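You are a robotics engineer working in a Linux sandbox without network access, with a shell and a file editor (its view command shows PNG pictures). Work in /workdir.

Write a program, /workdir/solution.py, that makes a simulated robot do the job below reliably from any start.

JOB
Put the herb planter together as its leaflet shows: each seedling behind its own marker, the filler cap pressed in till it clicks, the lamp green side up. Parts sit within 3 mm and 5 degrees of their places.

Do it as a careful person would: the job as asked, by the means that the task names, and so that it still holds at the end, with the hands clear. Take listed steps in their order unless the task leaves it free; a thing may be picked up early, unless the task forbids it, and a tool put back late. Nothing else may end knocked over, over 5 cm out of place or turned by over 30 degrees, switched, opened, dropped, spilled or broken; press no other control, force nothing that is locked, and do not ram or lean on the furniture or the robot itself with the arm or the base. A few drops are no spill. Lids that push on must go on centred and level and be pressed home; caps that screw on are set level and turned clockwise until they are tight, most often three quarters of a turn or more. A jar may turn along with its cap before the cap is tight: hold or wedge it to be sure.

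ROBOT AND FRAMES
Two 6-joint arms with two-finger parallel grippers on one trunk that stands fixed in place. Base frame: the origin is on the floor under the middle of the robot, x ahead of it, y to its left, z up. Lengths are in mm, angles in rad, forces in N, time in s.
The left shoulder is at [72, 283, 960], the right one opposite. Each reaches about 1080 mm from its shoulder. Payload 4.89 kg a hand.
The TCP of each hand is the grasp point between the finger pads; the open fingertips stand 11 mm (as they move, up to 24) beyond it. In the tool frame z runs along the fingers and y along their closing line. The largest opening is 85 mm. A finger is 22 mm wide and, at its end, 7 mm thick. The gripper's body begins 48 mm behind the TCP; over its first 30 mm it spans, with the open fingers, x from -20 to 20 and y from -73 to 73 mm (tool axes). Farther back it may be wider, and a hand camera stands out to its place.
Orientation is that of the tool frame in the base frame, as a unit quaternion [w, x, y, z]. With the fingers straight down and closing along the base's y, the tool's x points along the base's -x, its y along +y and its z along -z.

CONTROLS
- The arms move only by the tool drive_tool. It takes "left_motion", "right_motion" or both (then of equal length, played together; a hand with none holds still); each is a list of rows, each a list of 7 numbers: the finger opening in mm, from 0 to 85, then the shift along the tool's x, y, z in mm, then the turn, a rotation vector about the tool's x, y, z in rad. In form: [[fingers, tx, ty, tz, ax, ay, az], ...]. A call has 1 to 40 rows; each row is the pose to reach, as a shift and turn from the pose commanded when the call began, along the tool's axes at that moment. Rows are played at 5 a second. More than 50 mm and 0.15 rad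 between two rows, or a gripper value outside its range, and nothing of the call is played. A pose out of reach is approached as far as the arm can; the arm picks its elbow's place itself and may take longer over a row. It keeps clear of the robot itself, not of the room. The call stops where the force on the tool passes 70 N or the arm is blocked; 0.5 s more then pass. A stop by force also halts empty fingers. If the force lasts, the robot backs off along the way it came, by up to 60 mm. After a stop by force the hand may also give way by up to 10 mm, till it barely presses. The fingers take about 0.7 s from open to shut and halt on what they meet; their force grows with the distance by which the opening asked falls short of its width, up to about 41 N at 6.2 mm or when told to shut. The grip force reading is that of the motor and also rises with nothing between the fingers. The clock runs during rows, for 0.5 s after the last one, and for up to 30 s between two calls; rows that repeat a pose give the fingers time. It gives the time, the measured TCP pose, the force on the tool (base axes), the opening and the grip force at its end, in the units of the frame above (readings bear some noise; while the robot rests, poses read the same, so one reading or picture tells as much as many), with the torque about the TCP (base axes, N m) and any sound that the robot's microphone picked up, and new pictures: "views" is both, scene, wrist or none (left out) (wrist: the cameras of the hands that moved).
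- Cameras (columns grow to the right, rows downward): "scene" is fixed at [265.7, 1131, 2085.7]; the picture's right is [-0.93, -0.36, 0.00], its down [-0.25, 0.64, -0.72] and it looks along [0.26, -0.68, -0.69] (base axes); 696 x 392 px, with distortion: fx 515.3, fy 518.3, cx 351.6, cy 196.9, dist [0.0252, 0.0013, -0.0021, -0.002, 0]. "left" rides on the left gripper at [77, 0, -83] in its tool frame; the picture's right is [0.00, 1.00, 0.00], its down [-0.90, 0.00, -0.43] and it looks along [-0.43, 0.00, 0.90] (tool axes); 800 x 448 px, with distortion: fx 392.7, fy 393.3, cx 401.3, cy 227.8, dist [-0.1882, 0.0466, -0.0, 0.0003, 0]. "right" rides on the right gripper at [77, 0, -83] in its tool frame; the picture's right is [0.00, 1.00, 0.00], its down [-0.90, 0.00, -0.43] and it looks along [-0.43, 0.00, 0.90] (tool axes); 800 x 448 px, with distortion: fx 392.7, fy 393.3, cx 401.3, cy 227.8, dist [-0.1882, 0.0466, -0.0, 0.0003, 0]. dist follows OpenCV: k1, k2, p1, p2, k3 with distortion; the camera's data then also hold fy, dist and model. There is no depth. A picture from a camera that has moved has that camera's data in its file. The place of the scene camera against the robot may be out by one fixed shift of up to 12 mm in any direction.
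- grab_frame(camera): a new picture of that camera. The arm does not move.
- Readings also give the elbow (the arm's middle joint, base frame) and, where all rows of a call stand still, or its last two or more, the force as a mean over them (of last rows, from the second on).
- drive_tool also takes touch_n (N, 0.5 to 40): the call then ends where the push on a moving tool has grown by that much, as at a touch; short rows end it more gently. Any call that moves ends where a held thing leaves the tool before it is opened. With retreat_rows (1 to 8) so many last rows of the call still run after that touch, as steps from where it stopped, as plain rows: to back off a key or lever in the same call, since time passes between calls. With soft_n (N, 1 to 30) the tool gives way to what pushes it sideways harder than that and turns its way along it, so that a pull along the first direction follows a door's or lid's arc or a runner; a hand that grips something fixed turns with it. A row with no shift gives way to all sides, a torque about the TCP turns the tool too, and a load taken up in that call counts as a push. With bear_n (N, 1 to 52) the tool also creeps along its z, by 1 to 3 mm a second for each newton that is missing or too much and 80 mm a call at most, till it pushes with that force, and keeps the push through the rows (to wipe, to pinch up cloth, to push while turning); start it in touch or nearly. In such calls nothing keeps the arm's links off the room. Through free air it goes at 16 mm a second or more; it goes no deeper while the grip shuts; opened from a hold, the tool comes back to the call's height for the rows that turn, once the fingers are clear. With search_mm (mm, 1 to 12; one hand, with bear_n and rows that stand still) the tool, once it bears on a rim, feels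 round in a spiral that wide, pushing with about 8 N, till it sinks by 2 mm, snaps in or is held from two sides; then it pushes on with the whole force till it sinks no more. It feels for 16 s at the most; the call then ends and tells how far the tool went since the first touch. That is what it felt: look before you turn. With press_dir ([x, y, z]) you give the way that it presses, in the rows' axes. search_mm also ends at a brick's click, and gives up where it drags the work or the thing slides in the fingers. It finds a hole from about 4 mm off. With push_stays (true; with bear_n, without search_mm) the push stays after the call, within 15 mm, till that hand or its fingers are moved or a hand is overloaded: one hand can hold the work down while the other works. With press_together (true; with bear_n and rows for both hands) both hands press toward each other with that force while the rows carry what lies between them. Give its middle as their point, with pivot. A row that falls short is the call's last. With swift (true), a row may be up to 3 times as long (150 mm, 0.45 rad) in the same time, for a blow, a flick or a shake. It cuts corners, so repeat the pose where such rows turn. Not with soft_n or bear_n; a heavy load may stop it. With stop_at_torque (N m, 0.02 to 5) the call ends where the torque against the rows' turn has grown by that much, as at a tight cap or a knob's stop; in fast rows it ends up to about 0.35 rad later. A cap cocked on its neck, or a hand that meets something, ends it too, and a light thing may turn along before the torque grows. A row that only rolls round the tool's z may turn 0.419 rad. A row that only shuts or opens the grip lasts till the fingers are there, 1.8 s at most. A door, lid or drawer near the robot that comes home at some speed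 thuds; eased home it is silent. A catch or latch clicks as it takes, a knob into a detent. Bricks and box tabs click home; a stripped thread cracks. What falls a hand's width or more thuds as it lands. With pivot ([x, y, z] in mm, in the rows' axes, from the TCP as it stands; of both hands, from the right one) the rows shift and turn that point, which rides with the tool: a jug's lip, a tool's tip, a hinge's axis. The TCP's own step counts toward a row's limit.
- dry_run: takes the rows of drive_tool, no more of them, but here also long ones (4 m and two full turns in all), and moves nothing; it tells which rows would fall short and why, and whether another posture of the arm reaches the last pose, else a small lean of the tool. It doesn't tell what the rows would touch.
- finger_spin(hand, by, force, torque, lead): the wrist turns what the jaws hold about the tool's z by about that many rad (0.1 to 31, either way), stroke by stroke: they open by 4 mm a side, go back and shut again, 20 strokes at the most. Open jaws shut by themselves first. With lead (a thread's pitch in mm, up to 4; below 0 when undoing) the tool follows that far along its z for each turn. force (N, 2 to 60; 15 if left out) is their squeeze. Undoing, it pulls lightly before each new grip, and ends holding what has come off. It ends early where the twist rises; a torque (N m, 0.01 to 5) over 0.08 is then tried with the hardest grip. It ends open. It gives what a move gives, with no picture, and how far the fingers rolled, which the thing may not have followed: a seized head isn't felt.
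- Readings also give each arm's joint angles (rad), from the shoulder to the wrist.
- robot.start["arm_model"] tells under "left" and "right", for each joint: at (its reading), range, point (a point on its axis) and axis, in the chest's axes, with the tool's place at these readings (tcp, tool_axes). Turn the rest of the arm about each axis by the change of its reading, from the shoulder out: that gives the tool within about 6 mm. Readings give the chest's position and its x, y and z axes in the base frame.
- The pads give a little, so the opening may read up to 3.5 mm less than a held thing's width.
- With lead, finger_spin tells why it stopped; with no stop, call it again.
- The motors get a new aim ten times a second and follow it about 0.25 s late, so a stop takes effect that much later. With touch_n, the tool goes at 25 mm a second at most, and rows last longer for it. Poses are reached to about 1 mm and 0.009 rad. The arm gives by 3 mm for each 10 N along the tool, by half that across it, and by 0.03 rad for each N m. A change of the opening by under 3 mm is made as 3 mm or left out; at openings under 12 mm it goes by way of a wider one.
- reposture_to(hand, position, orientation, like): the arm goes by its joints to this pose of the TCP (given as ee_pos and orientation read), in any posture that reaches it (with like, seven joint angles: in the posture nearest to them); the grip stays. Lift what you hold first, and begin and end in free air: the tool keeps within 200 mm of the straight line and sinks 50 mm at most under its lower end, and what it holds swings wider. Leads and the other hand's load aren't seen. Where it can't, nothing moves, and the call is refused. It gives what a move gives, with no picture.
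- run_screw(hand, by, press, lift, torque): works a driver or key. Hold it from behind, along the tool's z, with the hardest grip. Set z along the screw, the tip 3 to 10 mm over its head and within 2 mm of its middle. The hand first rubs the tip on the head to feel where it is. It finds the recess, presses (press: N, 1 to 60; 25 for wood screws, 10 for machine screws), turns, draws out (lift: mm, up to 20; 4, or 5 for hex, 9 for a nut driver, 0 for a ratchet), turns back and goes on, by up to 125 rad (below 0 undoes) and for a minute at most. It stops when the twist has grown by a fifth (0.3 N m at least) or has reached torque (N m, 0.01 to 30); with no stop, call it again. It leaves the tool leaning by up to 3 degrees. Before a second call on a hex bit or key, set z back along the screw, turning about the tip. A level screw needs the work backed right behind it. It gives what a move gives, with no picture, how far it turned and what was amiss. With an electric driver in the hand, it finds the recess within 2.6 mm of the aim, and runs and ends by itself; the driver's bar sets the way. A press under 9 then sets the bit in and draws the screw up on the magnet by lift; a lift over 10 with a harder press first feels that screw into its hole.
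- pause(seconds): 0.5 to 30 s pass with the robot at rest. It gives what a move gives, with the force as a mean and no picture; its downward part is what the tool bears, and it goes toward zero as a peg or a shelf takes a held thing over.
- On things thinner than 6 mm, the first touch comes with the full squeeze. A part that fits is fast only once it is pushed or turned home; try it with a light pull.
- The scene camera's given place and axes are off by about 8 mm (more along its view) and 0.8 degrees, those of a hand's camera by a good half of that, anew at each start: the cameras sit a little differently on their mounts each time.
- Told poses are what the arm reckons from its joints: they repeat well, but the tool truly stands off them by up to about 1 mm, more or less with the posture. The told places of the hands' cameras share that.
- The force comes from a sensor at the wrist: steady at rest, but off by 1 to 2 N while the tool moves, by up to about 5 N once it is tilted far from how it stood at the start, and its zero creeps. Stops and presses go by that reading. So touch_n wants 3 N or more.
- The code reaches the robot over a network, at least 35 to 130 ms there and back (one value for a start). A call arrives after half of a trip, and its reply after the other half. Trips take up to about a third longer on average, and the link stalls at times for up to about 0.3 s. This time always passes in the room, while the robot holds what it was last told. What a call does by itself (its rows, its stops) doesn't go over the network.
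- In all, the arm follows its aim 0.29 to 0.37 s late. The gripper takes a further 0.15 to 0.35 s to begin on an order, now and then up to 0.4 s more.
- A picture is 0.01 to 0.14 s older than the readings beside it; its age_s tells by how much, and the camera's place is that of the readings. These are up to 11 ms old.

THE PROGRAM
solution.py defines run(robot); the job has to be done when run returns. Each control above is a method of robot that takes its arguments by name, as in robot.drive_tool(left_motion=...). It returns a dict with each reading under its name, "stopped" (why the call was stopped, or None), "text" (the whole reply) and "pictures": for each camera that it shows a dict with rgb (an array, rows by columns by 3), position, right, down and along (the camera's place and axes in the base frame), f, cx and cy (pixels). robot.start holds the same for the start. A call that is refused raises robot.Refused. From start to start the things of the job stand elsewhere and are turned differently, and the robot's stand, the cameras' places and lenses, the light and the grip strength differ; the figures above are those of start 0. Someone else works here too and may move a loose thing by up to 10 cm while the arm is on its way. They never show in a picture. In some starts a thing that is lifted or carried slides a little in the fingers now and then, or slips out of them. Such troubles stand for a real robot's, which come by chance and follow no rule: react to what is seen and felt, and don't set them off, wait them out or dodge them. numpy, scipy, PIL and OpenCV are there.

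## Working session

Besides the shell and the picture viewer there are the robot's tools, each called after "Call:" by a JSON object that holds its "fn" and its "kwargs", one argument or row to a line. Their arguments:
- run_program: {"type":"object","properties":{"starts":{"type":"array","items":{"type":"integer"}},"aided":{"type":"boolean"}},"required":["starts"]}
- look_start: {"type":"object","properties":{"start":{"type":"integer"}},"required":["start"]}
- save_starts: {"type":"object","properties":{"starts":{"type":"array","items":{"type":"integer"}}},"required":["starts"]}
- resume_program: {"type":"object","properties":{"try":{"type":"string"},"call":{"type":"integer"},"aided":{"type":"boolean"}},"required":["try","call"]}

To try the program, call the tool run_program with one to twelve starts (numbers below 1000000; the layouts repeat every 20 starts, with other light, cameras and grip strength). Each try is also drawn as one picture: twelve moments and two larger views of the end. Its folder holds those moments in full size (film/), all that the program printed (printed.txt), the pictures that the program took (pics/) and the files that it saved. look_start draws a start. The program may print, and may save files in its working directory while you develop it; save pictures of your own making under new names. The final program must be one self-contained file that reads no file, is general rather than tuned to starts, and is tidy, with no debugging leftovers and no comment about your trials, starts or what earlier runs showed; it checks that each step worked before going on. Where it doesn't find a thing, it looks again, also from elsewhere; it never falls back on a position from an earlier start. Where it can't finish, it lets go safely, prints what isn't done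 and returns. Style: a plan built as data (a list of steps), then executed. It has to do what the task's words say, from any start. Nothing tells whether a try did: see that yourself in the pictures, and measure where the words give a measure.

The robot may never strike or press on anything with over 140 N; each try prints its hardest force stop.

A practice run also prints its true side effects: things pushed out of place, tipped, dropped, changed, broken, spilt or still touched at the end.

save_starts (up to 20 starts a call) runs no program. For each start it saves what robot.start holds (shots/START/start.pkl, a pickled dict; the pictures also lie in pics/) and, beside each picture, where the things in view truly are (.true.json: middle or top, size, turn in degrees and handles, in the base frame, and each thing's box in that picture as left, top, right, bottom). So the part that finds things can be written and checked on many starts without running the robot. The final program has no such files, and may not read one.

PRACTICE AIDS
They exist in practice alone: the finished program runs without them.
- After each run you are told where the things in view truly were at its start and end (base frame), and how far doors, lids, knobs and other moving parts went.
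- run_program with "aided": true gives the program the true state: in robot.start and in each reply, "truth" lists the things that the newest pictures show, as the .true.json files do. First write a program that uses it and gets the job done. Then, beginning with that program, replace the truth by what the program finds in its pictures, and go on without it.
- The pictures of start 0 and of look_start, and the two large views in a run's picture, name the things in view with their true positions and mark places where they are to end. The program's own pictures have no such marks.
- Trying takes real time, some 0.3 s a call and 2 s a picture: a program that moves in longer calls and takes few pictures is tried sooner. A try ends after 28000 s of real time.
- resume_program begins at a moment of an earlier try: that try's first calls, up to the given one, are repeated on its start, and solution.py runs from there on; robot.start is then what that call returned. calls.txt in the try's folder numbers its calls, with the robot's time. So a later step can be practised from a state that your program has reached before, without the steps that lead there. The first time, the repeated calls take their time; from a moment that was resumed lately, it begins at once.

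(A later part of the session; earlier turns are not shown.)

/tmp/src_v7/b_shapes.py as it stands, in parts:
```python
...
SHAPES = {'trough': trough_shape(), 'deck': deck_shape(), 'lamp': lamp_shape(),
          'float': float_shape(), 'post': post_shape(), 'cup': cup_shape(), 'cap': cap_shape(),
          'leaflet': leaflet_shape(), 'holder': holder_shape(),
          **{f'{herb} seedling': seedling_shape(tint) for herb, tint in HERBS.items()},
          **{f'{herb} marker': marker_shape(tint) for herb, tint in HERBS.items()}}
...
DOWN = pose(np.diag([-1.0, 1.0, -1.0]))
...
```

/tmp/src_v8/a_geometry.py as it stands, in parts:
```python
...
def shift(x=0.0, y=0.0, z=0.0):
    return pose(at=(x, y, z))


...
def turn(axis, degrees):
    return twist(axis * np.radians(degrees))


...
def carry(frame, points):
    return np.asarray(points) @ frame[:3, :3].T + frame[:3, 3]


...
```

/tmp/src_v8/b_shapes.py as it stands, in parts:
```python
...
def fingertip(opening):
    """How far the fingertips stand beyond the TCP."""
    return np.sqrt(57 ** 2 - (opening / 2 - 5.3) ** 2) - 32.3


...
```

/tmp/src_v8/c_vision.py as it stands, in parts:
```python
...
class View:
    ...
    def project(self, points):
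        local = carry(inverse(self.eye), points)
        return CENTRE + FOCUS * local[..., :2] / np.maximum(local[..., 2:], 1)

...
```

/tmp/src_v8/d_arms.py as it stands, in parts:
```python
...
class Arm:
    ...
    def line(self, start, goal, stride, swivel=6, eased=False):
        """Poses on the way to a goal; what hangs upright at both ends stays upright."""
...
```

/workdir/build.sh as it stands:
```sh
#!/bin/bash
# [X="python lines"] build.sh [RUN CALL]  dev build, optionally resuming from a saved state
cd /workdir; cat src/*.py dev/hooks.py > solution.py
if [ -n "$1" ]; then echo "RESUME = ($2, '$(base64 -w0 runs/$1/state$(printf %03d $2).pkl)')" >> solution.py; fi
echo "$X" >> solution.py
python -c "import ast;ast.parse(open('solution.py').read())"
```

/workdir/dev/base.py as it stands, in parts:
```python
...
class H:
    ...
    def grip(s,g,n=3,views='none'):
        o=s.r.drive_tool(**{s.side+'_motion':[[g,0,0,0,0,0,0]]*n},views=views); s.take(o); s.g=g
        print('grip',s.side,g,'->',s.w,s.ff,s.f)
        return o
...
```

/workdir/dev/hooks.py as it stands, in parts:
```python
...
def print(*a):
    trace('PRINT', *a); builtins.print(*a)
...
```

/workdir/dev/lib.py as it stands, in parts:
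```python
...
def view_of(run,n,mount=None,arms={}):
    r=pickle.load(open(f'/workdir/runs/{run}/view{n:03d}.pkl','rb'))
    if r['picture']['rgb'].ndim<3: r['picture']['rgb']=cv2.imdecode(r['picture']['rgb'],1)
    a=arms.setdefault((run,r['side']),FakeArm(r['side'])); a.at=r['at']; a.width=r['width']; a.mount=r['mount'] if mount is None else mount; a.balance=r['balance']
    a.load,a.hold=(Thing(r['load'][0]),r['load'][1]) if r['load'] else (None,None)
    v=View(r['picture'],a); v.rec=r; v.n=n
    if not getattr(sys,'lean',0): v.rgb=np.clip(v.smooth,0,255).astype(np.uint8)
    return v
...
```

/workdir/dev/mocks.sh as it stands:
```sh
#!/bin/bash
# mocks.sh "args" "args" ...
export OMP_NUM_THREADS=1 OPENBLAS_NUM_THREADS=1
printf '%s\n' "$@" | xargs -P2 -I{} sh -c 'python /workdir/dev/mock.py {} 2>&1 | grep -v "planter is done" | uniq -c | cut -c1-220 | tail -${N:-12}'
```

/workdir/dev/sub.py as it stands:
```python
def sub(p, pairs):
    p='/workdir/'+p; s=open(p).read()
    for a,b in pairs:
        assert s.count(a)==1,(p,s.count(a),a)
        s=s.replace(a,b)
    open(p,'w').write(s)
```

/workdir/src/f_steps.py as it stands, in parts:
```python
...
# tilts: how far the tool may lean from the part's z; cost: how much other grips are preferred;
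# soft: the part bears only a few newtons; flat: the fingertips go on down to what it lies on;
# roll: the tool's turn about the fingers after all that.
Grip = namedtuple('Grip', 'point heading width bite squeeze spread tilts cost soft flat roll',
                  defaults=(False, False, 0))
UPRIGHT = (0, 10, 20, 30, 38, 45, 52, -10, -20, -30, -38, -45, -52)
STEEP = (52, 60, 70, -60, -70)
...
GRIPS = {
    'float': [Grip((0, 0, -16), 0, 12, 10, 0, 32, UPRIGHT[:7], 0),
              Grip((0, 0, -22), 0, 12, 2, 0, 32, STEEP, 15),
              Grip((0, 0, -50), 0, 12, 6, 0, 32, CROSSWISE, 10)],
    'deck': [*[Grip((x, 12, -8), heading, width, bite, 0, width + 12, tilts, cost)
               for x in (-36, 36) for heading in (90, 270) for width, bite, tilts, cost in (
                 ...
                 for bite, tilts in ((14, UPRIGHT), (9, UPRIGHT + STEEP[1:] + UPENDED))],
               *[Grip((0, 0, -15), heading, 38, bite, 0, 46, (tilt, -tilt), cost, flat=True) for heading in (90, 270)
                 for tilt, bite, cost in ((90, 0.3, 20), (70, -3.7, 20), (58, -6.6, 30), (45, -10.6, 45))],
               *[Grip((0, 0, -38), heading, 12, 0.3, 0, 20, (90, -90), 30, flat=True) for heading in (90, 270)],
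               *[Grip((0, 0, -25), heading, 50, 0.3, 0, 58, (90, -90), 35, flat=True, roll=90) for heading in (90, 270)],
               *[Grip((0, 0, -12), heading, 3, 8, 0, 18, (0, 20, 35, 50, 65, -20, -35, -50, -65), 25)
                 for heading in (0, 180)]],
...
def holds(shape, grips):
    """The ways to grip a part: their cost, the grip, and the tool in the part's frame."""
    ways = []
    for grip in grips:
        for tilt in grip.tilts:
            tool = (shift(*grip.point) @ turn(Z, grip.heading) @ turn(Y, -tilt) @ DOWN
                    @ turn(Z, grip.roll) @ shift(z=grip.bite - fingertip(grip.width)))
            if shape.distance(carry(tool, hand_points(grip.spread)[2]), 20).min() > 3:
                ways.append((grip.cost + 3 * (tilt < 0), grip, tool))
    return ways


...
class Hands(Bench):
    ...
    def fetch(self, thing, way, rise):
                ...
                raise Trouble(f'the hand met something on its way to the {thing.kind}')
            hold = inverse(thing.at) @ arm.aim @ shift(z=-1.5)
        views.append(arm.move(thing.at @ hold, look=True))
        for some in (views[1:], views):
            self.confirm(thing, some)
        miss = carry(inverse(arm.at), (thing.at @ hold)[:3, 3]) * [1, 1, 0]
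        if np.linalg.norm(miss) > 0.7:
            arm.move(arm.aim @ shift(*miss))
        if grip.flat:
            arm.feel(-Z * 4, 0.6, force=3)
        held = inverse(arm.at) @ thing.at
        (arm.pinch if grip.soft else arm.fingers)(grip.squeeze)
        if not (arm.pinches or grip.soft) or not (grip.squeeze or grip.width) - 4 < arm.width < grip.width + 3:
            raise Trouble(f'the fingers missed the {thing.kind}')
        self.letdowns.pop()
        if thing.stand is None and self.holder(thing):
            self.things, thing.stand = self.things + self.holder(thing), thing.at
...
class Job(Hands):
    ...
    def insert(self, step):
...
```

```bash
cd /workdir; time dev/mocks.sh 0 19 "1 slip=marker" "5 slip=marker"; sed -n 1,200p dev/mock.py
```

```text
      1 == ['19'] ok [] robot 656 s cpu 38 s calls 287 views 120
      1 MOCK put sage marker [706.47 440.16 751.5 ] [0.1 1.  0. ]
      1 sage marker: the left arm was stopped: the held thing left the tool
      1 sage marker: the sage marker has left the left hand
      1 == ['1', 'slip=marker'] ok [] robot 763 s cpu 47 s calls 323 views 135
      1 == ['0'] ok [] robot 715 s cpu 94 s calls 304 views 127
      1 MOCK put sage marker [702.47 543.03 751.5 ] [0.1 1.  0. ]
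      1 sage marker: the left arm was stopped: the held thing left the tool
      1 sage marker: the sage marker has left the left hand
      1 == ['5', 'slip=marker'] ok [] robot 739 s cpu 47 s calls 319 views 135
"""mock.py LAYOUT [seed] [slip=kind] [move=kind] [lean=deg] [yaw=deg]: kinematic stand-in for the robot"""
import sys, glob, json, os
MOCK=True
layout=int(sys.argv[1]); opts=dict(a.split('=') for a in sys.argv[2:])
TRACE='/tmp/mock_'+'_'.join(sys.argv[1:]).replace(' ','')+'.txt'
exec(compile(''.join(open(f).read() for f in sorted(glob.glob('/workdir/src/*.py'))),'src','exec'),globals())
cv2.setNumThreads(1)
rng=np.random.default_rng(int(opts.get('seed',0)))
NAMES={'planter trough':'trough','water-level float':'float','planter deck':'deck','net cup':'cup','lamp post':'post','grow lamp':'lamp','filler cap':'cap'}
T={}
for f in sorted(glob.glob(f'/workdir/shots/{layout}/pics/*.true.json')):
    for t in json.load(open(f))['things']: T[(t['name'],tuple(t['centre']))]=t
world=[]
for t in T.values():
    k=NAMES.get(t['name'],t['name'])
    if k not in SHAPES: continue
    if t['tilt']>20: at=shift(*t['centre'][:2],750)@SHAPES[k].resting(turn(X,77),float(opts.get('yaw',90)))
    else: at=shift(*t['centre'][:2],t['foot_top_z'][0]+SHAPES[k].height)@turn(Z,t['yaw'])
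    world.append(Thing(k,at))
trough=[t for t in world if t.kind=='trough'][0]
if 'cup' in opts:
    c=max((t for t in world if t.kind=='cup'),key=lambda t:t.at[0,3]); c.at=shift(*map(float,opts['cup'].split(',')),750)@c.shape.resting(turn(X,float(opts.get('cuplean',0))),float(opts.get('yaw',90)))
world.append(Thing('leaflet',shift(1030,trough.at[1,3],750)@turn(Z,-90)))
def seats(kind):
    return [trough.at@shift(z=10*(s.base=='deck'))@shift(*s.seat) for s in PLAN if isinstance(s,Insert) and s.kind==kind]
def support(t):
    """height by which it is over what carries it"""
    for s in seats(t.kind):
        if np.hypot(*(t.at-s)[:2,3])<4 and t.at[2,2]>0.98: return t.at[2,3]-s[2,3]
    if t.home is not None and np.hypot(*(t.at-t.home)[:2,3])<4 and angle(t.at[:3,2],t.home[:3,2])<5: return t.at[2,3]-t.home[2,3]
    return t.skin[:,2].min()-750
for t in world: t.home=t.at
def scatter(t,centre,radius,lean):
    for _ in range(500):
        xy=centre[:2]+rng.uniform(-radius,radius,2)
        at=shift(*xy,750)@t.shape.resting(turn(X,lean),rng.uniform(0,360) if t.shape.skin[:,0].max()<100 else np.degrees(np.arctan2(t.at[1,0],t.at[0,0]))+rng.uniform(-10,10))
        skin=carry(at,t.shape.skin)
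        if skin[:,0].min()>610 and all(o.distance(skin,10).min()>3 for o in world if o is not t): t.at=t.home=at; print('MOCK put',t.kind,at[:3,3],at[:3,2]); return
        radius+=0.2
def fit(views,kind,guess,freedom,things=(),reach=3.0,frame=None,calibrate=False):
    shape=SHAPES[kind]; count=0
    if np.allclose(views[0].tool,np.eye(4)):
        tool=views[0].arm.at; S=np.diag([1,np.linalg.norm(guess[1,:3]),1,1]); g=inverse(S)@guess
        vs=[copy(v) for v in views]
        for v in vs: v.tool=tool
        f=_mockfit(vs,kind,tool@g,freedom,things,reach)
        return f._replace(at=inverse(tool)@f.at@inverse(g)@guess)
    for v in views:
        e=placed_edges(v,shape,guess); count+=e[3]@v.shows(e[0],[Thing(kind,guess),*things])
    g=Thing(kind,guess)
    for t in world:
        if t.kind==kind and np.linalg.norm(t.middle-g.middle)<2*reach+2:
            at=nearest(shape,t.at,guess)
            if turned(at,guess)<16: return Fit(shift(*rng.normal(0,0.15,3))@at,0.9*count/(count+3),0.9,count,np.eye(4))
    return Fit(guess,0.2,0.1 if shape.patches else 0.7,count,np.eye(4))
_mockfit=fit
def search(views,shape,stances,low,high,step,most=8):
    out=[]
    for t in world:
        if t.shape is shape and (t.middle[:2]>low).all() and (t.middle[:2]<high).all() and any(v.covers(t.skin) for v in views):
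            for s in stances:
                m=Thing(t.kind,s).middle
                if abs(m[2]-t.middle[2])<7 and turned(nearest(shape,t.at,s),s)<11: out.append(shift(*(t.middle-m)[:2])@s); break
    return out
class Robot:
    class Refused(Exception): pass
    def __init__(s):
        s.at={'left':shift(684,340,1060)@DOWN,'right':shift(531,-178,1096)@DOWN}; s.w={'left':85.,'right':85.}; s.held={'left':None,'right':None}; s.t=0; s.hits=set(); s.lifted=0
        s.start=s.reply()
    def reply(s,side=None,stopped=None,**k):
        o=dict(stopped=stopped,time_s=s.t,pictures={},**k)
        for a,at in s.at.items():
            x,y,z,w=Rotation.from_matrix(at[:3,:3]).as_quat()
            o.update({a+'_orientation':[w,x,y,z],a+'_ee_pos':at[:3,3].round(1),a+'_grip_width':s.w[a],a+'_contact_force':0,a+'_finger_force':2*bool(s.held[a])})
        if side:
            e=s.at[side]@LENS
            o['pictures'][side]=dict(rgb=np.full((448,800,3),128,np.uint8),f=392.7,fy=393.3,cx=401.3,cy=227.8,dist=[-0.1882,0.0466,0,0,0],right=e[:3,0],down=e[:3,1],along=e[:3,2])
        return o
    def grab_frame(s,camera): return s.reply(camera)
    def drive_tool(s,views='none',touch_n=None,bear_n=None,search_mm=None,press_dir=None,**m):
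        (key,rows),=m.items(); side=key.split('_')[0]; base=s.at[side]; stopped=None; extra={}
        arm=[a for a in _state['bench'].arms if a.side==side][0]
        assert 1<=len(rows)<=40
        poses=[base]+[base@shift(*r[1:4])@twist(r[4:]) for r in rows]
        for a,b in zip(poses,poses[1:]):
            if apart(a,b)>50 or np.radians(turned(a,b))>0.15: raise s.Refused('row too long %.1f %.1f'%(apart(a,b),turned(a,b)))
        ask=rows[0][0]
        if s.held[side] and ask>s.w[side]+1:
            t=s.held[side][0]; s.held[side]=None; h=support(t); t.at=shift(z=-h)@t.at; t.home=t.at
            if h>17: print('MOCK let fall',t.kind,h)
        if not s.held[side]:
            w=ask
            if ask<s.w[side]-3 and arm.grip:
                for t in world:
                    pts=box_points((-11,0,fingertip(ask)-30),(11,0,fingertip(ask)),1.5); ys=np.arange(0,s.w[side]/2,0.25)
                    if t.distance(carry(base,pts),50).min()>45: continue
                    if t.kind=='deck' and arm.grip in GRIPS["deck"]: s.held[side]=(t,inverse(base)@t.at); w=arm.grip.width; s.lifted=0; break
                    out=[[y for y in ys if t.distance(carry(base,pts+sg*y*Y),3,opaque=True).min()<0.1] for sg in (-1,1)]
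                    if all(out) and out[0][-1]+out[1][-1]>ask:
                        w_=out[0][-1]+out[1][-1]; t.at=shift(*base[:3,1]*(out[1][-1]-out[0][-1])/-2)@t.at
                        s.held[side]=(t,inverse(base)@t.at); w=ask+0.6 if 'seedling' in t.kind else min(w_,max(ask+3,w_-5)) if t.kind=='cup' else w_; s.lifted=0; break
            s.w[side]=w
        for p in poses[1:]:
            s.t+=0.2; was=s.at[side]; s.at[side]=p
            if arm.posture(p).slack<-1: print('MOCK out of reach',side,p[:3,3],arm.posture(p).slack)
            if s.held[side]:
                t,h=s.held[side]; t.at=p@h; s.lifted+=apart(was,p)
                if support(t)<-0.2 and touch_n:
                    s.at[side]=shift(z=-support(t))@p; t.at=s.at[side]@h; stopped='changed as was asked'; break
                if opts.get('slip') and opts['slip'] in t.kind and s.lifted>float(opts.get('after',90)):
                    opts.pop('slip'); s.held[side]=None; s.w[side]=ask
                    scatter(t,t.middle,40,float(opts.get('lean',(t.shape.lies or [0])[0]))); stopped='stopped: the held thing left the tool'; break
            elif opts.get('move') and 'STATE' in open(TRACE).read() and (tgt:=_state.get('target')) and opts['move'] in tgt.kind:
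                t=min((t for t in world if t.kind==opts.get('what',tgt.kind)),key=lambda t:apart(t.at,tgt.at)); opts.pop('move'); scatter(t,t.middle,70,0 if 0 in t.shape.stands or not t.shape.lies else t.shape.lies[0])
            hand=carry(p,np.vstack(hand_points(round(s.w[side]))))
            cap=[t for t in world if t.kind=='cap'][0]
            if touch_n and s.w[side]==0 and cap.distance(hand).min()<0: stopped='changed as was asked'; break
            load=s.held[side][0] if s.held[side] else None
            for t in world:
                if t is load or t.kind=='cap' and s.w[side]==0: continue
                d=min(t.distance(hand).min(),t.distance(arm.posture(p).bones,70).min()-55)
                if load and not any(np.hypot(*(load.at-q)[:2,3])<4 for q in seats(load.kind)+[load.home]): d=min(d,t.distance(load.skin).min())
                if d<-0.5 and (t.kind,load and load.kind) not in s.hits and not (t.kind=='deck' and arm.grip and arm.grip in GRIPS["deck"]) and not (arm.grip and t.distance(carry(p,[[0,0,15]]))[0]<12):
                    s.hits.add((t.kind,load and load.kind)); print('MOCK hit',side,t.kind,load and load.kind,'%.1f'%d,p[:3,3])
        if bear_n and s.w[side]==0 and bear_n>25: extra['heard']='snap'
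        s.t+=0.5
        return s.reply(side if views!='none' else None,stopped,**extra)
exec(compile(open('/workdir/dev/hooks.py').read(),'hooks','exec'),globals())
_wrap(Hands,'fetch',lambda self,thing,*a:_state.update(target=thing))
r=Robot(); run(r)
bad=[t.kind for t in world if seats(t.kind) and not any(sits(t.shape,t.at,s) for s in seats(t.kind))]
builtins.print('==',sys.argv[1:],'BAD' if bad else 'ok',bad,'robot %.0f s cpu %.0f s calls %d views %d'%(r.t,time.process_time()-_t0,_state['calls'],len(_views)))
real	2m17.299s
user	3m46.302s
sys	0m1.306s
```

```bash
cd /workdir; X="DROPS={'dill marker':'any','mint marker':'any','cap into':'any'}; STOP='left post'; LIMIT=1500" ./build.sh 043_start307 182
```

```text
(no output)
```

Call:
{"fn": "resume_program", "kwargs": {
  "try": "043_start307",
  "call": 182,
  "aided": true
}}

```text
start 307: the program ran to its end; ended at 831 s after 43 calls; force stops 0; side effects: none; picture: runs/044_start307/film.png
truly, at the start (base frame, mm): planter trough middle [790.0, 50.0, 787.0], turned -90.0 degrees; water-level float middle [820.0, -370.0, 811.0], turned -90.0 degrees; planter deck middle [790.0, -205.0, 772.0], turned 0.0 degrees; net cup middle [675.0, 330.0, 785.0], turned -90.0 degrees; sage seedling middle [675.0, 255.0, 814.0], turned -90.0 degrees; sage marker middle [675.0, 410.0, 785.0], turned -90.0 degrees; net cup middle [750.0, 330.0, 785.0], turned -90.0 degrees; dill seedling middle [750.0, 255.0, 812.0], turned -90.0 degrees; dill marker middle [750.0, 410.0, 785.0], turned -90.0 degrees; net cup middle [872.0, 502.0, 777.0], turned 64.0 degrees; mint seedling middle [825.0, 255.0, 810.0], turned -90.0 degrees; mint marker middle [825.0, 410.0, 785.0], turned -90.0 degrees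; lamp post middle [665.0, -370.0, 857.0], turned -90.0 degrees; lamp post middle [735.0, -370.0, 857.0], turned -90.0 degrees; grow lamp middle [790.0, -317.0, 778.0], turned 0.0 degrees; filler cap middle [905.0, -367.0, 767.0], turned 0.0 degrees
truly, at the end (base frame, mm): planter trough middle [790.0, 50.0, 787.0], turned -90.0 degrees; water-level float middle [758.0, 170.0, 809.0], turned -25.0 degrees; planter deck middle [791.0, 51.0, 827.0], turned -90.0 degrees; net cup middle [802.0, 50.0, 817.0], turned -180.0 degrees; sage seedling middle [802.0, 124.0, 850.0], turned -105.0 degrees; sage marker middle [732.0, 227.0, 762.0], turned -160.0 degrees; net cup middle [802.0, 123.0, 817.0], turned -180.0 degrees; dill seedling middle [801.0, 51.0, 848.0], turned -135.0 degrees; dill marker middle [750.0, 410.0, 785.0], turned -90.0 degrees; net cup middle [803.0, -21.0, 817.0], turned 32.0 degrees; mint seedling middle [801.0, -20.0, 846.0], turned -135.0 degrees; mint marker middle [825.0, 410.0, 785.0], turned -90.0 degrees; lamp post middle [665.0, -370.0, 857.0], turned -90.0 degrees; lamp post middle [735.0, -370.0, 857.0], turned -90.0 degrees; grow lamp middle [790.0, -317.0, 778.0], turned 0.0 degrees; filler cap middle [905.0, -367.0, 767.0], turned 0.0 degrees
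sage marker: the left arm was stopped in row 14 (left hand): the held thing left the tool; the commanded pose is now the measured one
sage marker: the sage marker has left the left hand
sage marker: there is no way to grip the sage marker
sage marker: there is no way to grip the sage marker
sage marker: there is no way to grip the sage marker
sage marker: there is no way to grip the sage marker
sage marker: there is no way to grip the sage marker
sage marker: there is no way to grip the sage marker
sage marker: there is no way to grip the sage marker
sage marker: there is no way to grip the sage marker
sage marker: there is no way to grip the sage marker
sage marker: there is no way to grip the sage marker
Not done: sage marker; dill marker; mint marker; filler cap into its hole; filler cap pressed till it clicks; left post; right post; lamp, green side up; last look at the planter
```

```bash
cd /workdir; grep -v "  call" runs/044_start307/trace.txt | cut -c1-200 | head -70; cat dev/sv.py
```

```text
   0.7    0 STATE 182 sage marker
   0.9    0 FETCH sage marker [676.09 410.53 810.04] left cost 5.7 ((0, 0, -7), 90, 38, 14) tilt 0 slack 306 roll -13
   1.1  543 view 0 left [676.  410.6 882.4] call 184
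   1.2  543   fit#0 sage marker [0] [676.23 410.34 809.72] d [ 0.14 -0.18 -0.32] [0.   0.   1.17] e0.76 c0.98 n64 
   1.3  548 view 1 left [676.1 410.8 811.7] call 187
   1.4  548   fit#1 sage marker [1] [676.48 410.45 809.56] d [ 0.25  0.11 -0.15] [-0.    0.01 -0.21] e0.92 c0.98 n64 
   1.4  548   fit#2 sage marker [0, 1] [676.38 410.44 809.62] d [-0.1  -0.01  0.06] [0.   0.01 0.1 ] e0.88 c0.99 n128 
   1.5  552 view 2 left [675.9 410.8 850.1] call 189
   1.5  552   fit#3 sage marker [2] [-0.54  0.47  2.31] d [-0.26  0.47  0.23] [-0.17  0.67  0.11] e0.95 c0.98 n57 HAND
   1.5  552 DROPS {'dill marker': 'any', 'mint marker': 'any', 'cap into': 'any'}
   1.7  555 PRINT sage marker: the left arm was stopped in row 14 (left hand): the held thing left the tool; the commanded pose is now the measured one
   1.7  557 view 3 left [728.6 208.8 946.1] call 192
   1.8  557   fit#4 sage marker [3] [-0.4  -0.13  1.81] d [-0.12 -0.13 -0.27] [ 0.03 -0.11  0.02] e0.11 c0.70 n33 HAND
   2.1  557 PRINT sage marker: the sage marker has left the left hand
   2.2  561 view 4 left [ 728.   208.8 1016. ] call 194
   2.2  561 HUNT sage marker [729.16 209.27 943.79]
   2.3  566 view 5 left [ 707.7  302.  1002.8] call 195
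   2.4  572 view 6 left [ 710.3  211.9 1004.2] call 196
   2.5  578 view 7 left [ 686.3  124.6 1002.1] call 197
   2.7  578   fit#30 sage marker [5, 6, 7] [727.13 210.01 945.25] d [-2.03  0.74  1.45] [ 2.69 -5.46 -1.12] e0.24 c0.02 n247 
   2.7  578 LOSE sage marker [729.16 209.27 943.79]
   5.9  578   fit#33 sage marker [5, 6, 7] [741.73 204.67 755.09] d [ 1.26  0.52 -4.63] [20.45 -0.1   5.7 ] e0.92 c0.94 n217 
   6.2  578   fit#37 sage marker [5, 6, 7] [732.52 227.22 764.22] d [0.49 1.77 4.5 ] [21.73 -0.57  5.82] e0.78 c0.96 n171 
   6.5  578   searched sage marker 2 2
   6.7  578   fit#41 deck [5, 6, 7] [791.36  51.03 834.82] d [ 0.47  0.9  -0.47] [ 0.14 -0.04  0.01] e0.90 c0.74 n382 
   6.8  578   fit#42 float [5, 6, 7] [758.72 170.55 862.12] d [-0.73 -0.45  1.04] [ 0.31 -0.13 -0.  ] e0.81 c0.86 n60 
   7.0  578   fit#43 cup [5, 6, 7] [802.47 123.   845.02] d [-0.95  0.    0.02] [0.11 0.1  0.  ] e0.84 c0.83 n164 
   7.1  578   fit#44 cup [5, 6, 7] [803.32  50.67 844.49] d [-0.03 -0.33 -0.34] [0.01 0.4  0.  ] e0.82 c0.76 n126 
   7.2  578   fit#45 sage seedling [5, 6, 7] [802.57 123.92 861.37] d [-0.1  -0.11 -0.33] [-0.03 -0.23 -0.  ] e0.68 c0.71 n124 
   7.3  578   fit#46 dill seedling [5, 6, 7] [801.78  51.61 861.19] d [-0.28 -0.26  0.83] [-0.13 -0.39  0.  ] e0.71 c0.80 n81 
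   7.3  578 HUNTED sage marker [741.73 204.67 755.09] [ 0.35 -0.88 -0.33] []
   7.3  578   TRUTH sage marker [732.0, 227.0, 762.0] tilt 107 yaw -160.0 mine [732.93 226.55 763.39] 109
   7.3  578 STATE 197 sage marker
  10.1  578 DETOUR sage marker inf None
  13.0  578 DETOUR sage marker inf None
  13.0  578 PRINT sage marker: there is no way to grip the sage marker
  13.0  578 HUNT sage marker [741.73 204.67 755.09]
  13.1  597 view 8 left [ 699.8  352.7 1004.7] call 198
  13.2  603 view 9 left [ 700.2  229.5 1005.6] call 199
  13.4  608 view 10 left [ 677.3  108.5 1004.7] call 200
  13.6  608   fit#47 sage marker [8, 9, 10] [741.78 204.61 754.76] d [ 0.05 -0.05 -0.33] [0.45 0.21 0.06] e0.89 c0.99 n217 
  13.8  608   fit#48 deck [8, 9, 10] [791.35  50.89 834.75] d [-0.01 -0.14 -0.07] [ 0.11 -0.05 -0.  ] e0.93 c0.74 n369 
  13.9  608   fit#49 float [8, 9, 10] [758.74 170.45 861.77] d [-0.71 -0.42  0.81] [ 0.15 -0.14 -0.  ] e0.81 c0.96 n60 
  14.1  608   fit#50 cup [8, 9, 10] [802.48 122.75 844.86] d [-0.93 -0.11 -0.04] [-0.06  0.08  0.  ] e0.83 c0.79 n155 
  14.2  608   fit#51 cup [8, 9, 10] [803.13  50.54 844.67] d [-0.22 -0.32 -0.09] [-0.02 -0.08 -0.  ] e0.77 c0.74 n133 
  14.3  608   fit#52 sage seedling [8, 9, 10] [802.92 123.63 860.84] d [ 0.26 -0.27 -0.74] [ 0.06  0.03 -0.  ] e0.72 c0.70 n105 
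  14.3  608 HUNTED sage marker [741.78 204.61 754.76] [ 0.35 -0.87 -0.34] []
  14.3  608   TRUTH sage marker [732.0, 227.0, 762.0] tilt 107 yaw -160.0 mine [732.99 226.42 763.26] 110
  14.3  608 STATE 200 sage marker
  16.9  608 DETOUR sage marker inf None
  19.6  608 DETOUR sage marker inf None
  19.6  608 PRINT sage marker: there is no way to grip the sage marker
  19.6  608 HUNT sage marker [741.78 204.61 754.76]
  19.8  623 view 11 left [ 699.9  353.1 1004.7] call 201
  19.9  629 view 12 left [ 700.9  229.3 1005.3] call 202
  20.0  635 view 13 left [ 676.9  108.3 1004.2] call 203
  20.2  635   fit#53 sage marker [11, 12, 13] [741.88 204.59 754.44] d [ 0.1  -0.03 -0.32] [ 0.2  -0.17  0.3 ] e0.88 c0.99 n217 
  20.4  635   fit#54 deck [11, 12, 13] [791.27  50.78 834.52] d [-0.08 -0.11 -0.23] [ 0.06 -0.03 -0.03] e0.94 c0.75 n367 
  20.6  635   fit#55 float [11, 12, 13] [758.6  170.41 861.5 ] d [-0.82 -0.38  0.87] [ 0.37 -0.14  0.  ] e0.78 c0.96 n61 
  20.8  635   fit#56 cup [11, 12, 13] [802.47 122.62 844.51] d [-0.9  -0.13 -0.1 ] [0.07 0.05 0.  ] e0.84 c0.81 n155 
  20.9  635   fit#57 cup [11, 12, 13] [803.21  50.29 844.16] d [-0.06 -0.45 -0.37] [-0.01 -0.09 -0.  ] e0.76 c0.77 n132 
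  21.0  635   fit#58 sage seedling [11, 12, 13] [802.81 123.47 860.5 ] d [ 0.18 -0.34 -0.79] [ 0.03  0.04 -0.  ] e0.68 c0.62 n105 
  21.0  635 HUNTED sage marker [741.88 204.59 754.44] [ 0.36 -0.87 -0.34] []
  21.0  635   TRUTH sage marker [732.0, 227.0, 762.0] tilt 107 yaw -160.0 mine [732.96 226.32 762.99] 110
  21.0  635 STATE 203 sage marker
  23.6  635 DETOUR sage marker inf None
  26.5  635 DETOUR sage marker inf None
  26.5  635 PRINT sage marker: there is no way to grip the sage marker
  26.5  635 HUNT sage marker [741.88 204.59 754.44]
  26.6  650 view 14 left [ 699.7  352.7 1004. ] call 204
from lib import *
# raw views: run n n n
run=sys.argv[1]; ns=[int(a) for a in sys.argv[2:]]
ims=[label(view_of(run,n).rec['picture']['rgb'][:,:,::-1].copy(),n) for n in ns]
if len(ims)>6: ims=[cv2.resize(i,None,fx=0.65,fy=0.65,interpolation=cv2.INTER_AREA) for i in ims]
sheet(ims,min(len(ims),2 if len(ims)<=6 else 3),'sv.png')
```

```bash
cd /workdir; ls -la --time-style=full-iso runs/044_start307/ | awk '{print $7,$9}' | sort | sed -n '1,8p;$p'; python dev/sv.py 044_start307 5 6 7 10; cat dev/crop.py
```

```text
 
00:00:00.000000000 calls.txt
00:00:00.000000000 film.png
09:46:35.669178081 ..
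09:46:35.677270936 solution.py
10:09:19.518744541 state182.pkl
10:09:45.008727003 view000.pkl
10:09:56.070727355 view001.pkl
10:21:46.961267131 .
from lib import *
ims=[]
for a in sys.argv[1:]:
    run,ns=a.split(':')
    for n in ns.split(','):
        im=view_of(run,int(n)).rec['picture']['rgb'][100:448,270:530,::-1]
        ims.append(label(cv2.resize(im,None,fx=1.5,fy=1.5,interpolation=cv2.INTER_CUBIC),run[-3:]+':'+n))
sheet(ims,min(4,len(ims)),'crop.png')
```

View /workdir/v/sv.png

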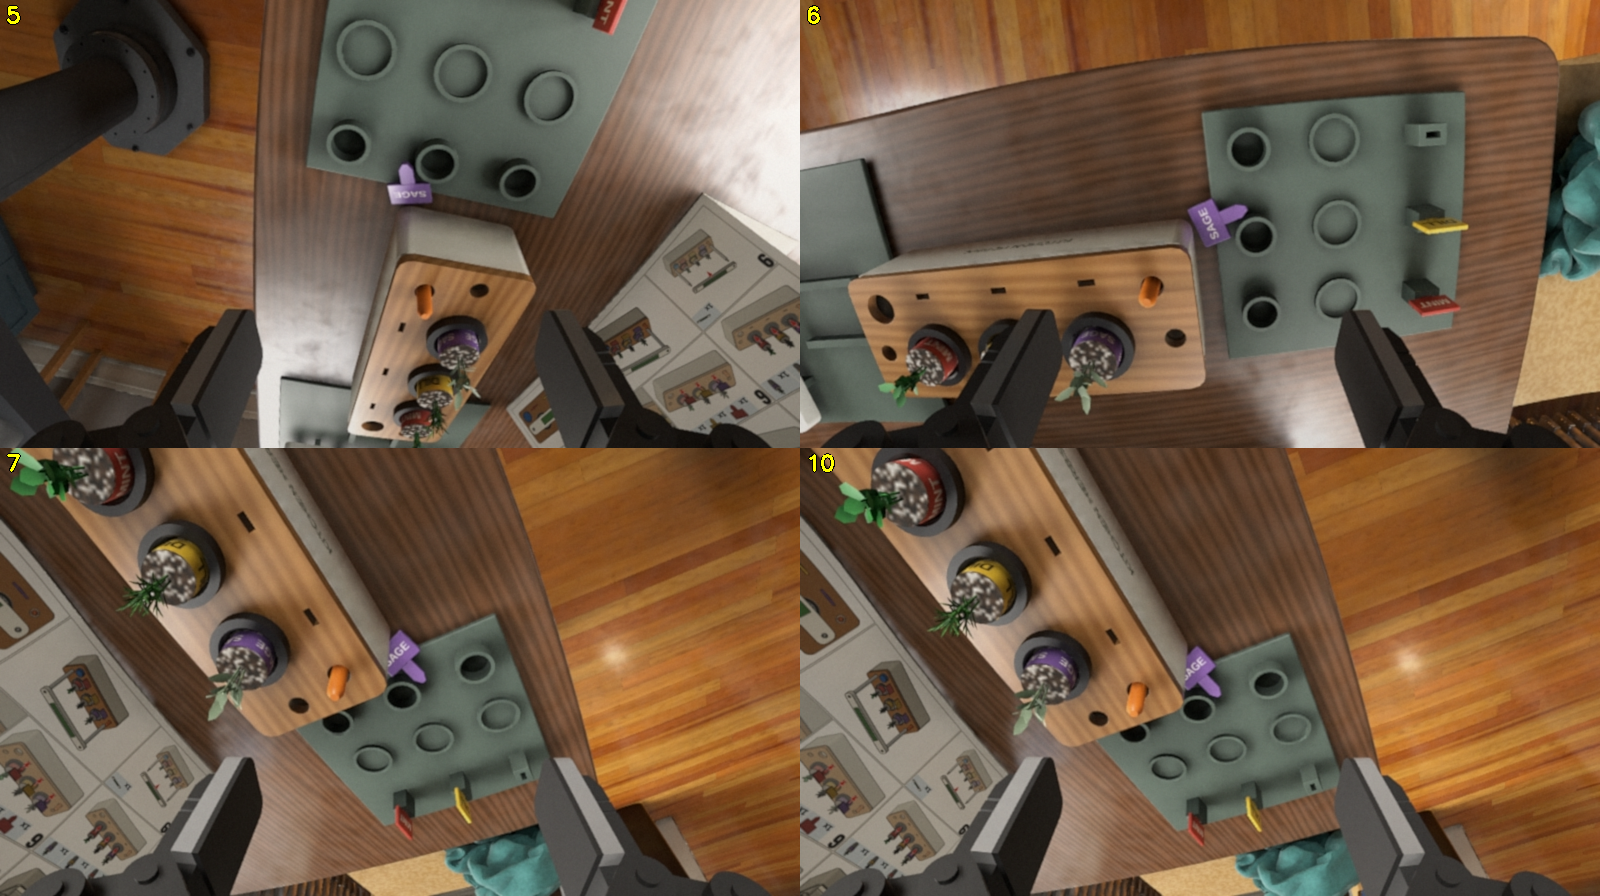

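```bash
cd /workdir; cat > dev/t24.py <<'E'
"""holder sizes from a view: t24.py RUN view"""
from lib import *
v=view_of(sys.argv[1],int(sys.argv[2])); yc=float(sys.argv[3]); out=[]
for z,ys in ((772,(175,235)),(766,(250,310)),(780,(330,390))):
    g=np.stack(np.meshgrid(np.arange(640,860,0.2),np.arange(yc+ys[0],yc+ys[1],0.2),[z]),-1)[:,:,0]
    im=cv2.remap(v.rgb[:,:,::-1].copy(),v.project(g).astype(np.float32),None,cv2.INTER_CUBIC); im=np.clip(im*1.8,0,255).astype(np.uint8)
    for x in range(0,1100,50): cv2.line(im,(x,0),(x,10),(0,255,255))
    out.append(im)
cv2.imwrite('v/t24.png',np.vstack(out))
E
PYTHONPATH=dev python dev/t24.py 044_start307 9 50
```

```text
Traceback (most recent call last):
  File "/workdir/dev/t24.py", line 2, in <module>
    from lib import *
  File "/workdir/dev/lib.py", line 3, in <module>
    exec(compile(_src,'src','exec'),globals())
    ~~~~^^^^^^^^^^^^^^^^^^^^^^^^^^^^^^^^^^^^^^
  File "src", line 13, in <module>
ModuleNotFoundError: No module named 'cv2'
```

View /workdir/v/t24.png

```text
The path /workdir/v/t24.png does not exist. Please provide a valid path.
```

```bash
cd /workdir; python dev/t24.py 044_start307 9 50
```

```text
(no output)
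```

View /workdir/v/t24.png

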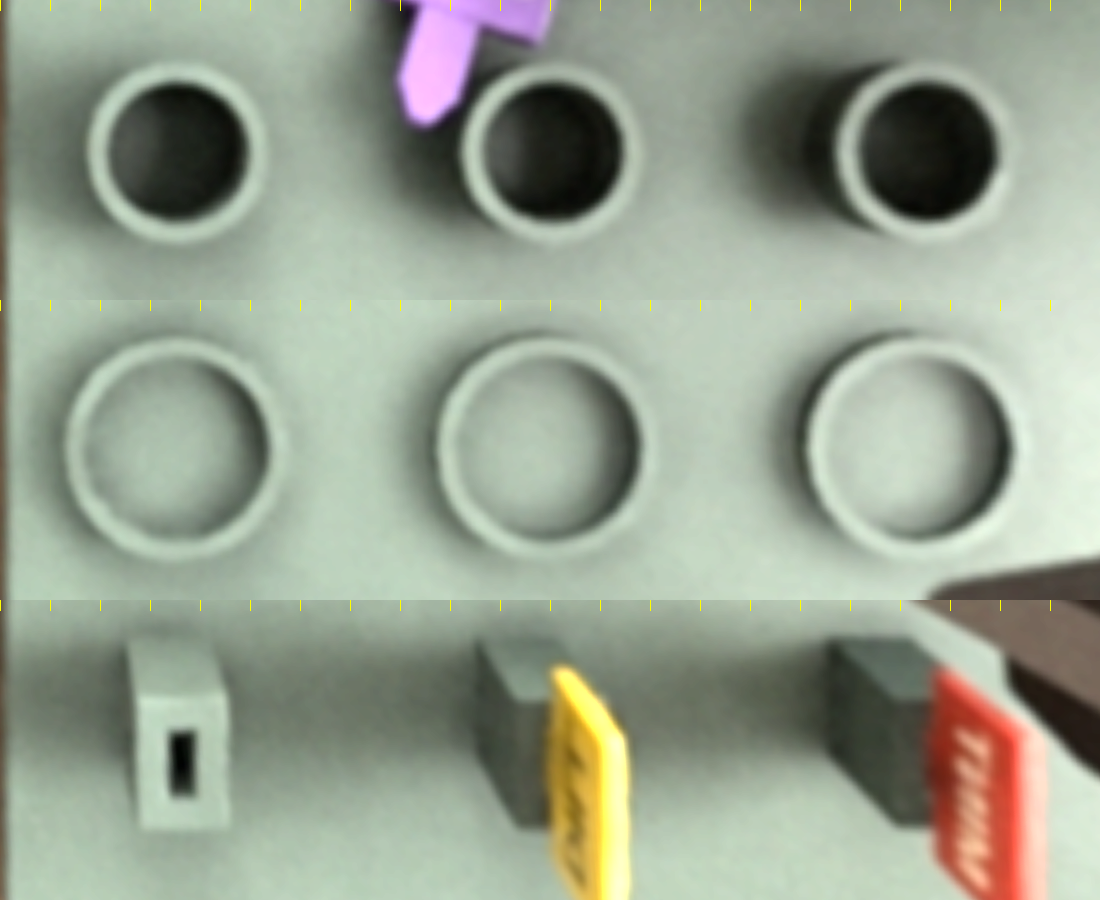

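```bash
cd /workdir; PYTHONPATH=dev python3 - <<'E'
from sub import sub
sub('src/f_steps.py',[
("""# soft: the part bears only a few newtons; flat: the fingertips go on down to what it lies on;
# roll: the tool's turn about the fingers after all that.
Grip = namedtuple('Grip', 'point heading width bite squeeze spread tilts cost soft flat roll',
                  defaults=(False, False, 0))
""","""# soft: the part bears only a few newtons; face: for a part that lies flat, the side of it that is
# up. That then takes the place of its z, and the pads' lowest corners go down to what it lies on.
Grip = namedtuple('Grip', 'point heading width bite squeeze spread tilts cost soft face', defaults=(False, 0))
"""),
("""               *[Grip((0, 0, -15), heading, 38, bite, 0, 46, (tilt, -tilt), cost, flat=True) for heading in (90, 270)
                 for tilt, bite, cost in ((90, 0.3, 20), (70, -3.7, 20), (58, -6.6, 30), (45, -10.6, 45))],
               *[Grip((0, 0, -38), heading, 12, 0.3, 0, 20, (90, -90), 30, flat=True) for heading in (90, 270)],
               *[Grip((0, 0, -25), heading, 50, 0.3, 0, 58, (90, -90), 35, flat=True, roll=90) for heading in (90, 270)],
""","""               *[Grip(point, heading + back, width, 0.3, 0, width + 8, (tilt, -tilt)[:1 + bool(tilt)], cost + tilt / 2,
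                      face=face) for face in (1, -1) for back in (0, 180) for point, heading, width, tilts, cost in (
                   ((0, 0, -13), 90, 38, (0, 20, 32, 45), 15), ((0, 0, -35), 90, 12, (0, 20, 32, 45), 25),
                   ((0, 0, -25), 0, 50, (0,), 35), ((13, 0, -13), 0, 26, (32, 45), 30), ((-13, 0, -13), 0, 26, (32, 45), 30))
                 for tilt in tilts],
"""),
("""            tool = (shift(*grip.point) @ turn(Z, grip.heading) @ turn(Y, -tilt) @ DOWN
                    @ turn(Z, grip.roll) @ shift(z=grip.bite - fingertip(grip.width)))
""","""            tool = shift(*grip.point) @ turn(X, 90 * grip.face) @ turn(Z, grip.heading) @ turn(Y, -tilt) @ DOWN
            tool = tool @ shift(-11 * np.sign(tilt) * abs(grip.face), 0, grip.bite - fingertip(grip.width))
"""),
("if grip.flat:","if grip.face:"),
])
E
cat > /tmp/chk.py <<'E'
import sys; sys.path.insert(0,'/workdir/dev')
from lib import *
for cost,g,tool in holds(SHAPES['sage marker'],GRIPS['marker']):
    if g.face==1 and g.heading<180:
        c=carry(tool,[[-11,0,fingertip(g.width)],[11,0,fingertip(g.width)]])
        print(cost,g.point,g.heading,g.width,'z',tool[:3,2],'y',tool[:3,1],c[0],c[1])
E
python /tmp/chk.py
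```

```text
15.0 (0, 0, -13) 90 38 z [ 0.  1. -0.] y [-1.  0.  0.] [ 0.   0.3 -2. ] [ -0.    0.3 -24. ]
25.0 (0, 0, -13) 90 38 z [0.   0.94 0.34] y [-1.  0.  0.] [ 0.   -7.24  7.78] [  0.     0.28 -12.9 ]
28.0 (0, 0, -13) 90 38 z [-0.    0.94 -0.34] y [-1.  0.  0.] [ -0.     0.28 -13.1 ] [ -0.    -7.24 -33.78]
31.0 (0, 0, -13) 90 38 z [0.   0.85 0.53] y [-1.  0.  0.] [  0.   -11.4    5.82] [  0.     0.25 -12.84]
34.0 (0, 0, -13) 90 38 z [-0.    0.85 -0.53] y [-1.  0.  0.] [ -0.     0.25 -13.16] [ -0.   -11.4  -31.82]
37.5 (0, 0, -13) 90 38 z [0.   0.71 0.71] y [-1.  0.  0.] [  0.   -15.34   2.77] [  0.     0.21 -12.79]
40.5 (0, 0, -13) 90 38 z [-0.    0.71 -0.71] y [-1.  0.  0.] [ -0.     0.21 -13.21] [ -0.   -15.34 -28.77]
25.0 (0, 0, -35) 90 12 z [ 0.  1. -0.] y [-1.  0.  0.] [  0.    0.3 -24. ] [ -0.    0.3 -46. ]
35.0 (0, 0, -35) 90 12 z [0.   0.94 0.34] y [-1.  0.  0.] [  0.    -7.24 -14.22] [  0.     0.28 -34.9 ]
38.0 (0, 0, -35) 90 12 z [-0.    0.94 -0.34] y [-1.  0.  0.] [ -0.     0.28 -35.1 ] [ -0.    -7.24 -55.78]
41.0 (0, 0, -35) 90 12 z [0.   0.85 0.53] y [-1.  0.  0.] [  0.   -11.4  -16.18] [  0.     0.25 -34.84]
44.0 (0, 0, -35) 90 12 z [-0.    0.85 -0.53] y [-1.  0.  0.] [ -0.     0.25 -35.16] [ -0.   -11.4  -53.82]
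47.5 (0, 0, -35) 90 12 z [0.   0.71 0.71] y [-1.  0.  0.] [  0.   -15.34 -19.23] [  0.     0.21 -34.79]
50.5 (0, 0, -35) 90 12 z [-0.    0.71 -0.71] y [-1.  0.  0.] [ -0.     0.21 -35.21] [ -0.   -15.34 -50.77]
35.0 (0, 0, -25) 0 50 z [ 0.  1. -0.] y [0. 0. 1.] [ 11.    0.3 -25. ] [-11.    0.3 -25. ]
46.0 (13, 0, -13) 0 26 z [ 0.53  0.85 -0.  ] y [0. 0. 1.] [ 31.82 -11.4  -13.  ] [ 13.16   0.25 -13.  ]
49.0 (13, 0, -13) 0 26 z [-0.53  0.85 -0.  ] y [0. 0. 1.] [ 12.84   0.25 -13.  ] [ -5.82 -11.4  -13.  ]
52.5 (13, 0, -13) 0 26 z [ 0.71  0.71 -0.  ] y [0. 0. 1.] [ 28.77 -15.34 -13.  ] [ 13.21   0.21 -13.  ]
55.5 (13, 0, -13) 0 26 z [-0.71  0.71 -0.  ] y [0. 0. 1.] [ 12.79   0.21 -13.  ] [ -2.77 -15.34 -13.  ]
46.0 (-13, 0, -13) 0 26 z [ 0.53  0.85 -0.  ] y [0. 0. 1.] [  5.82 -11.4  -13.  ] [-12.84   0.25 -13.  ]
49.0 (-13, 0, -13) 0 26 z [-0.53  0.85 -0.  ] y [0. 0. 1.] [-13.16   0.25 -13.  ] [-31.82 -11.4  -13.  ]
52.5 (-13, 0, -13) 0 26 z [ 0.71  0.71 -0.  ] y [0. 0. 1.] [  2.77 -15.34 -13.  ] [-12.79   0.21 -13.  ]
55.5 (-13, 0, -13) 0 26 z [-0.71  0.71 -0.  ] y [0. 0. 1.] [-13.21   0.21 -13.  ] [-28.77 -15.34 -13.  ]
```

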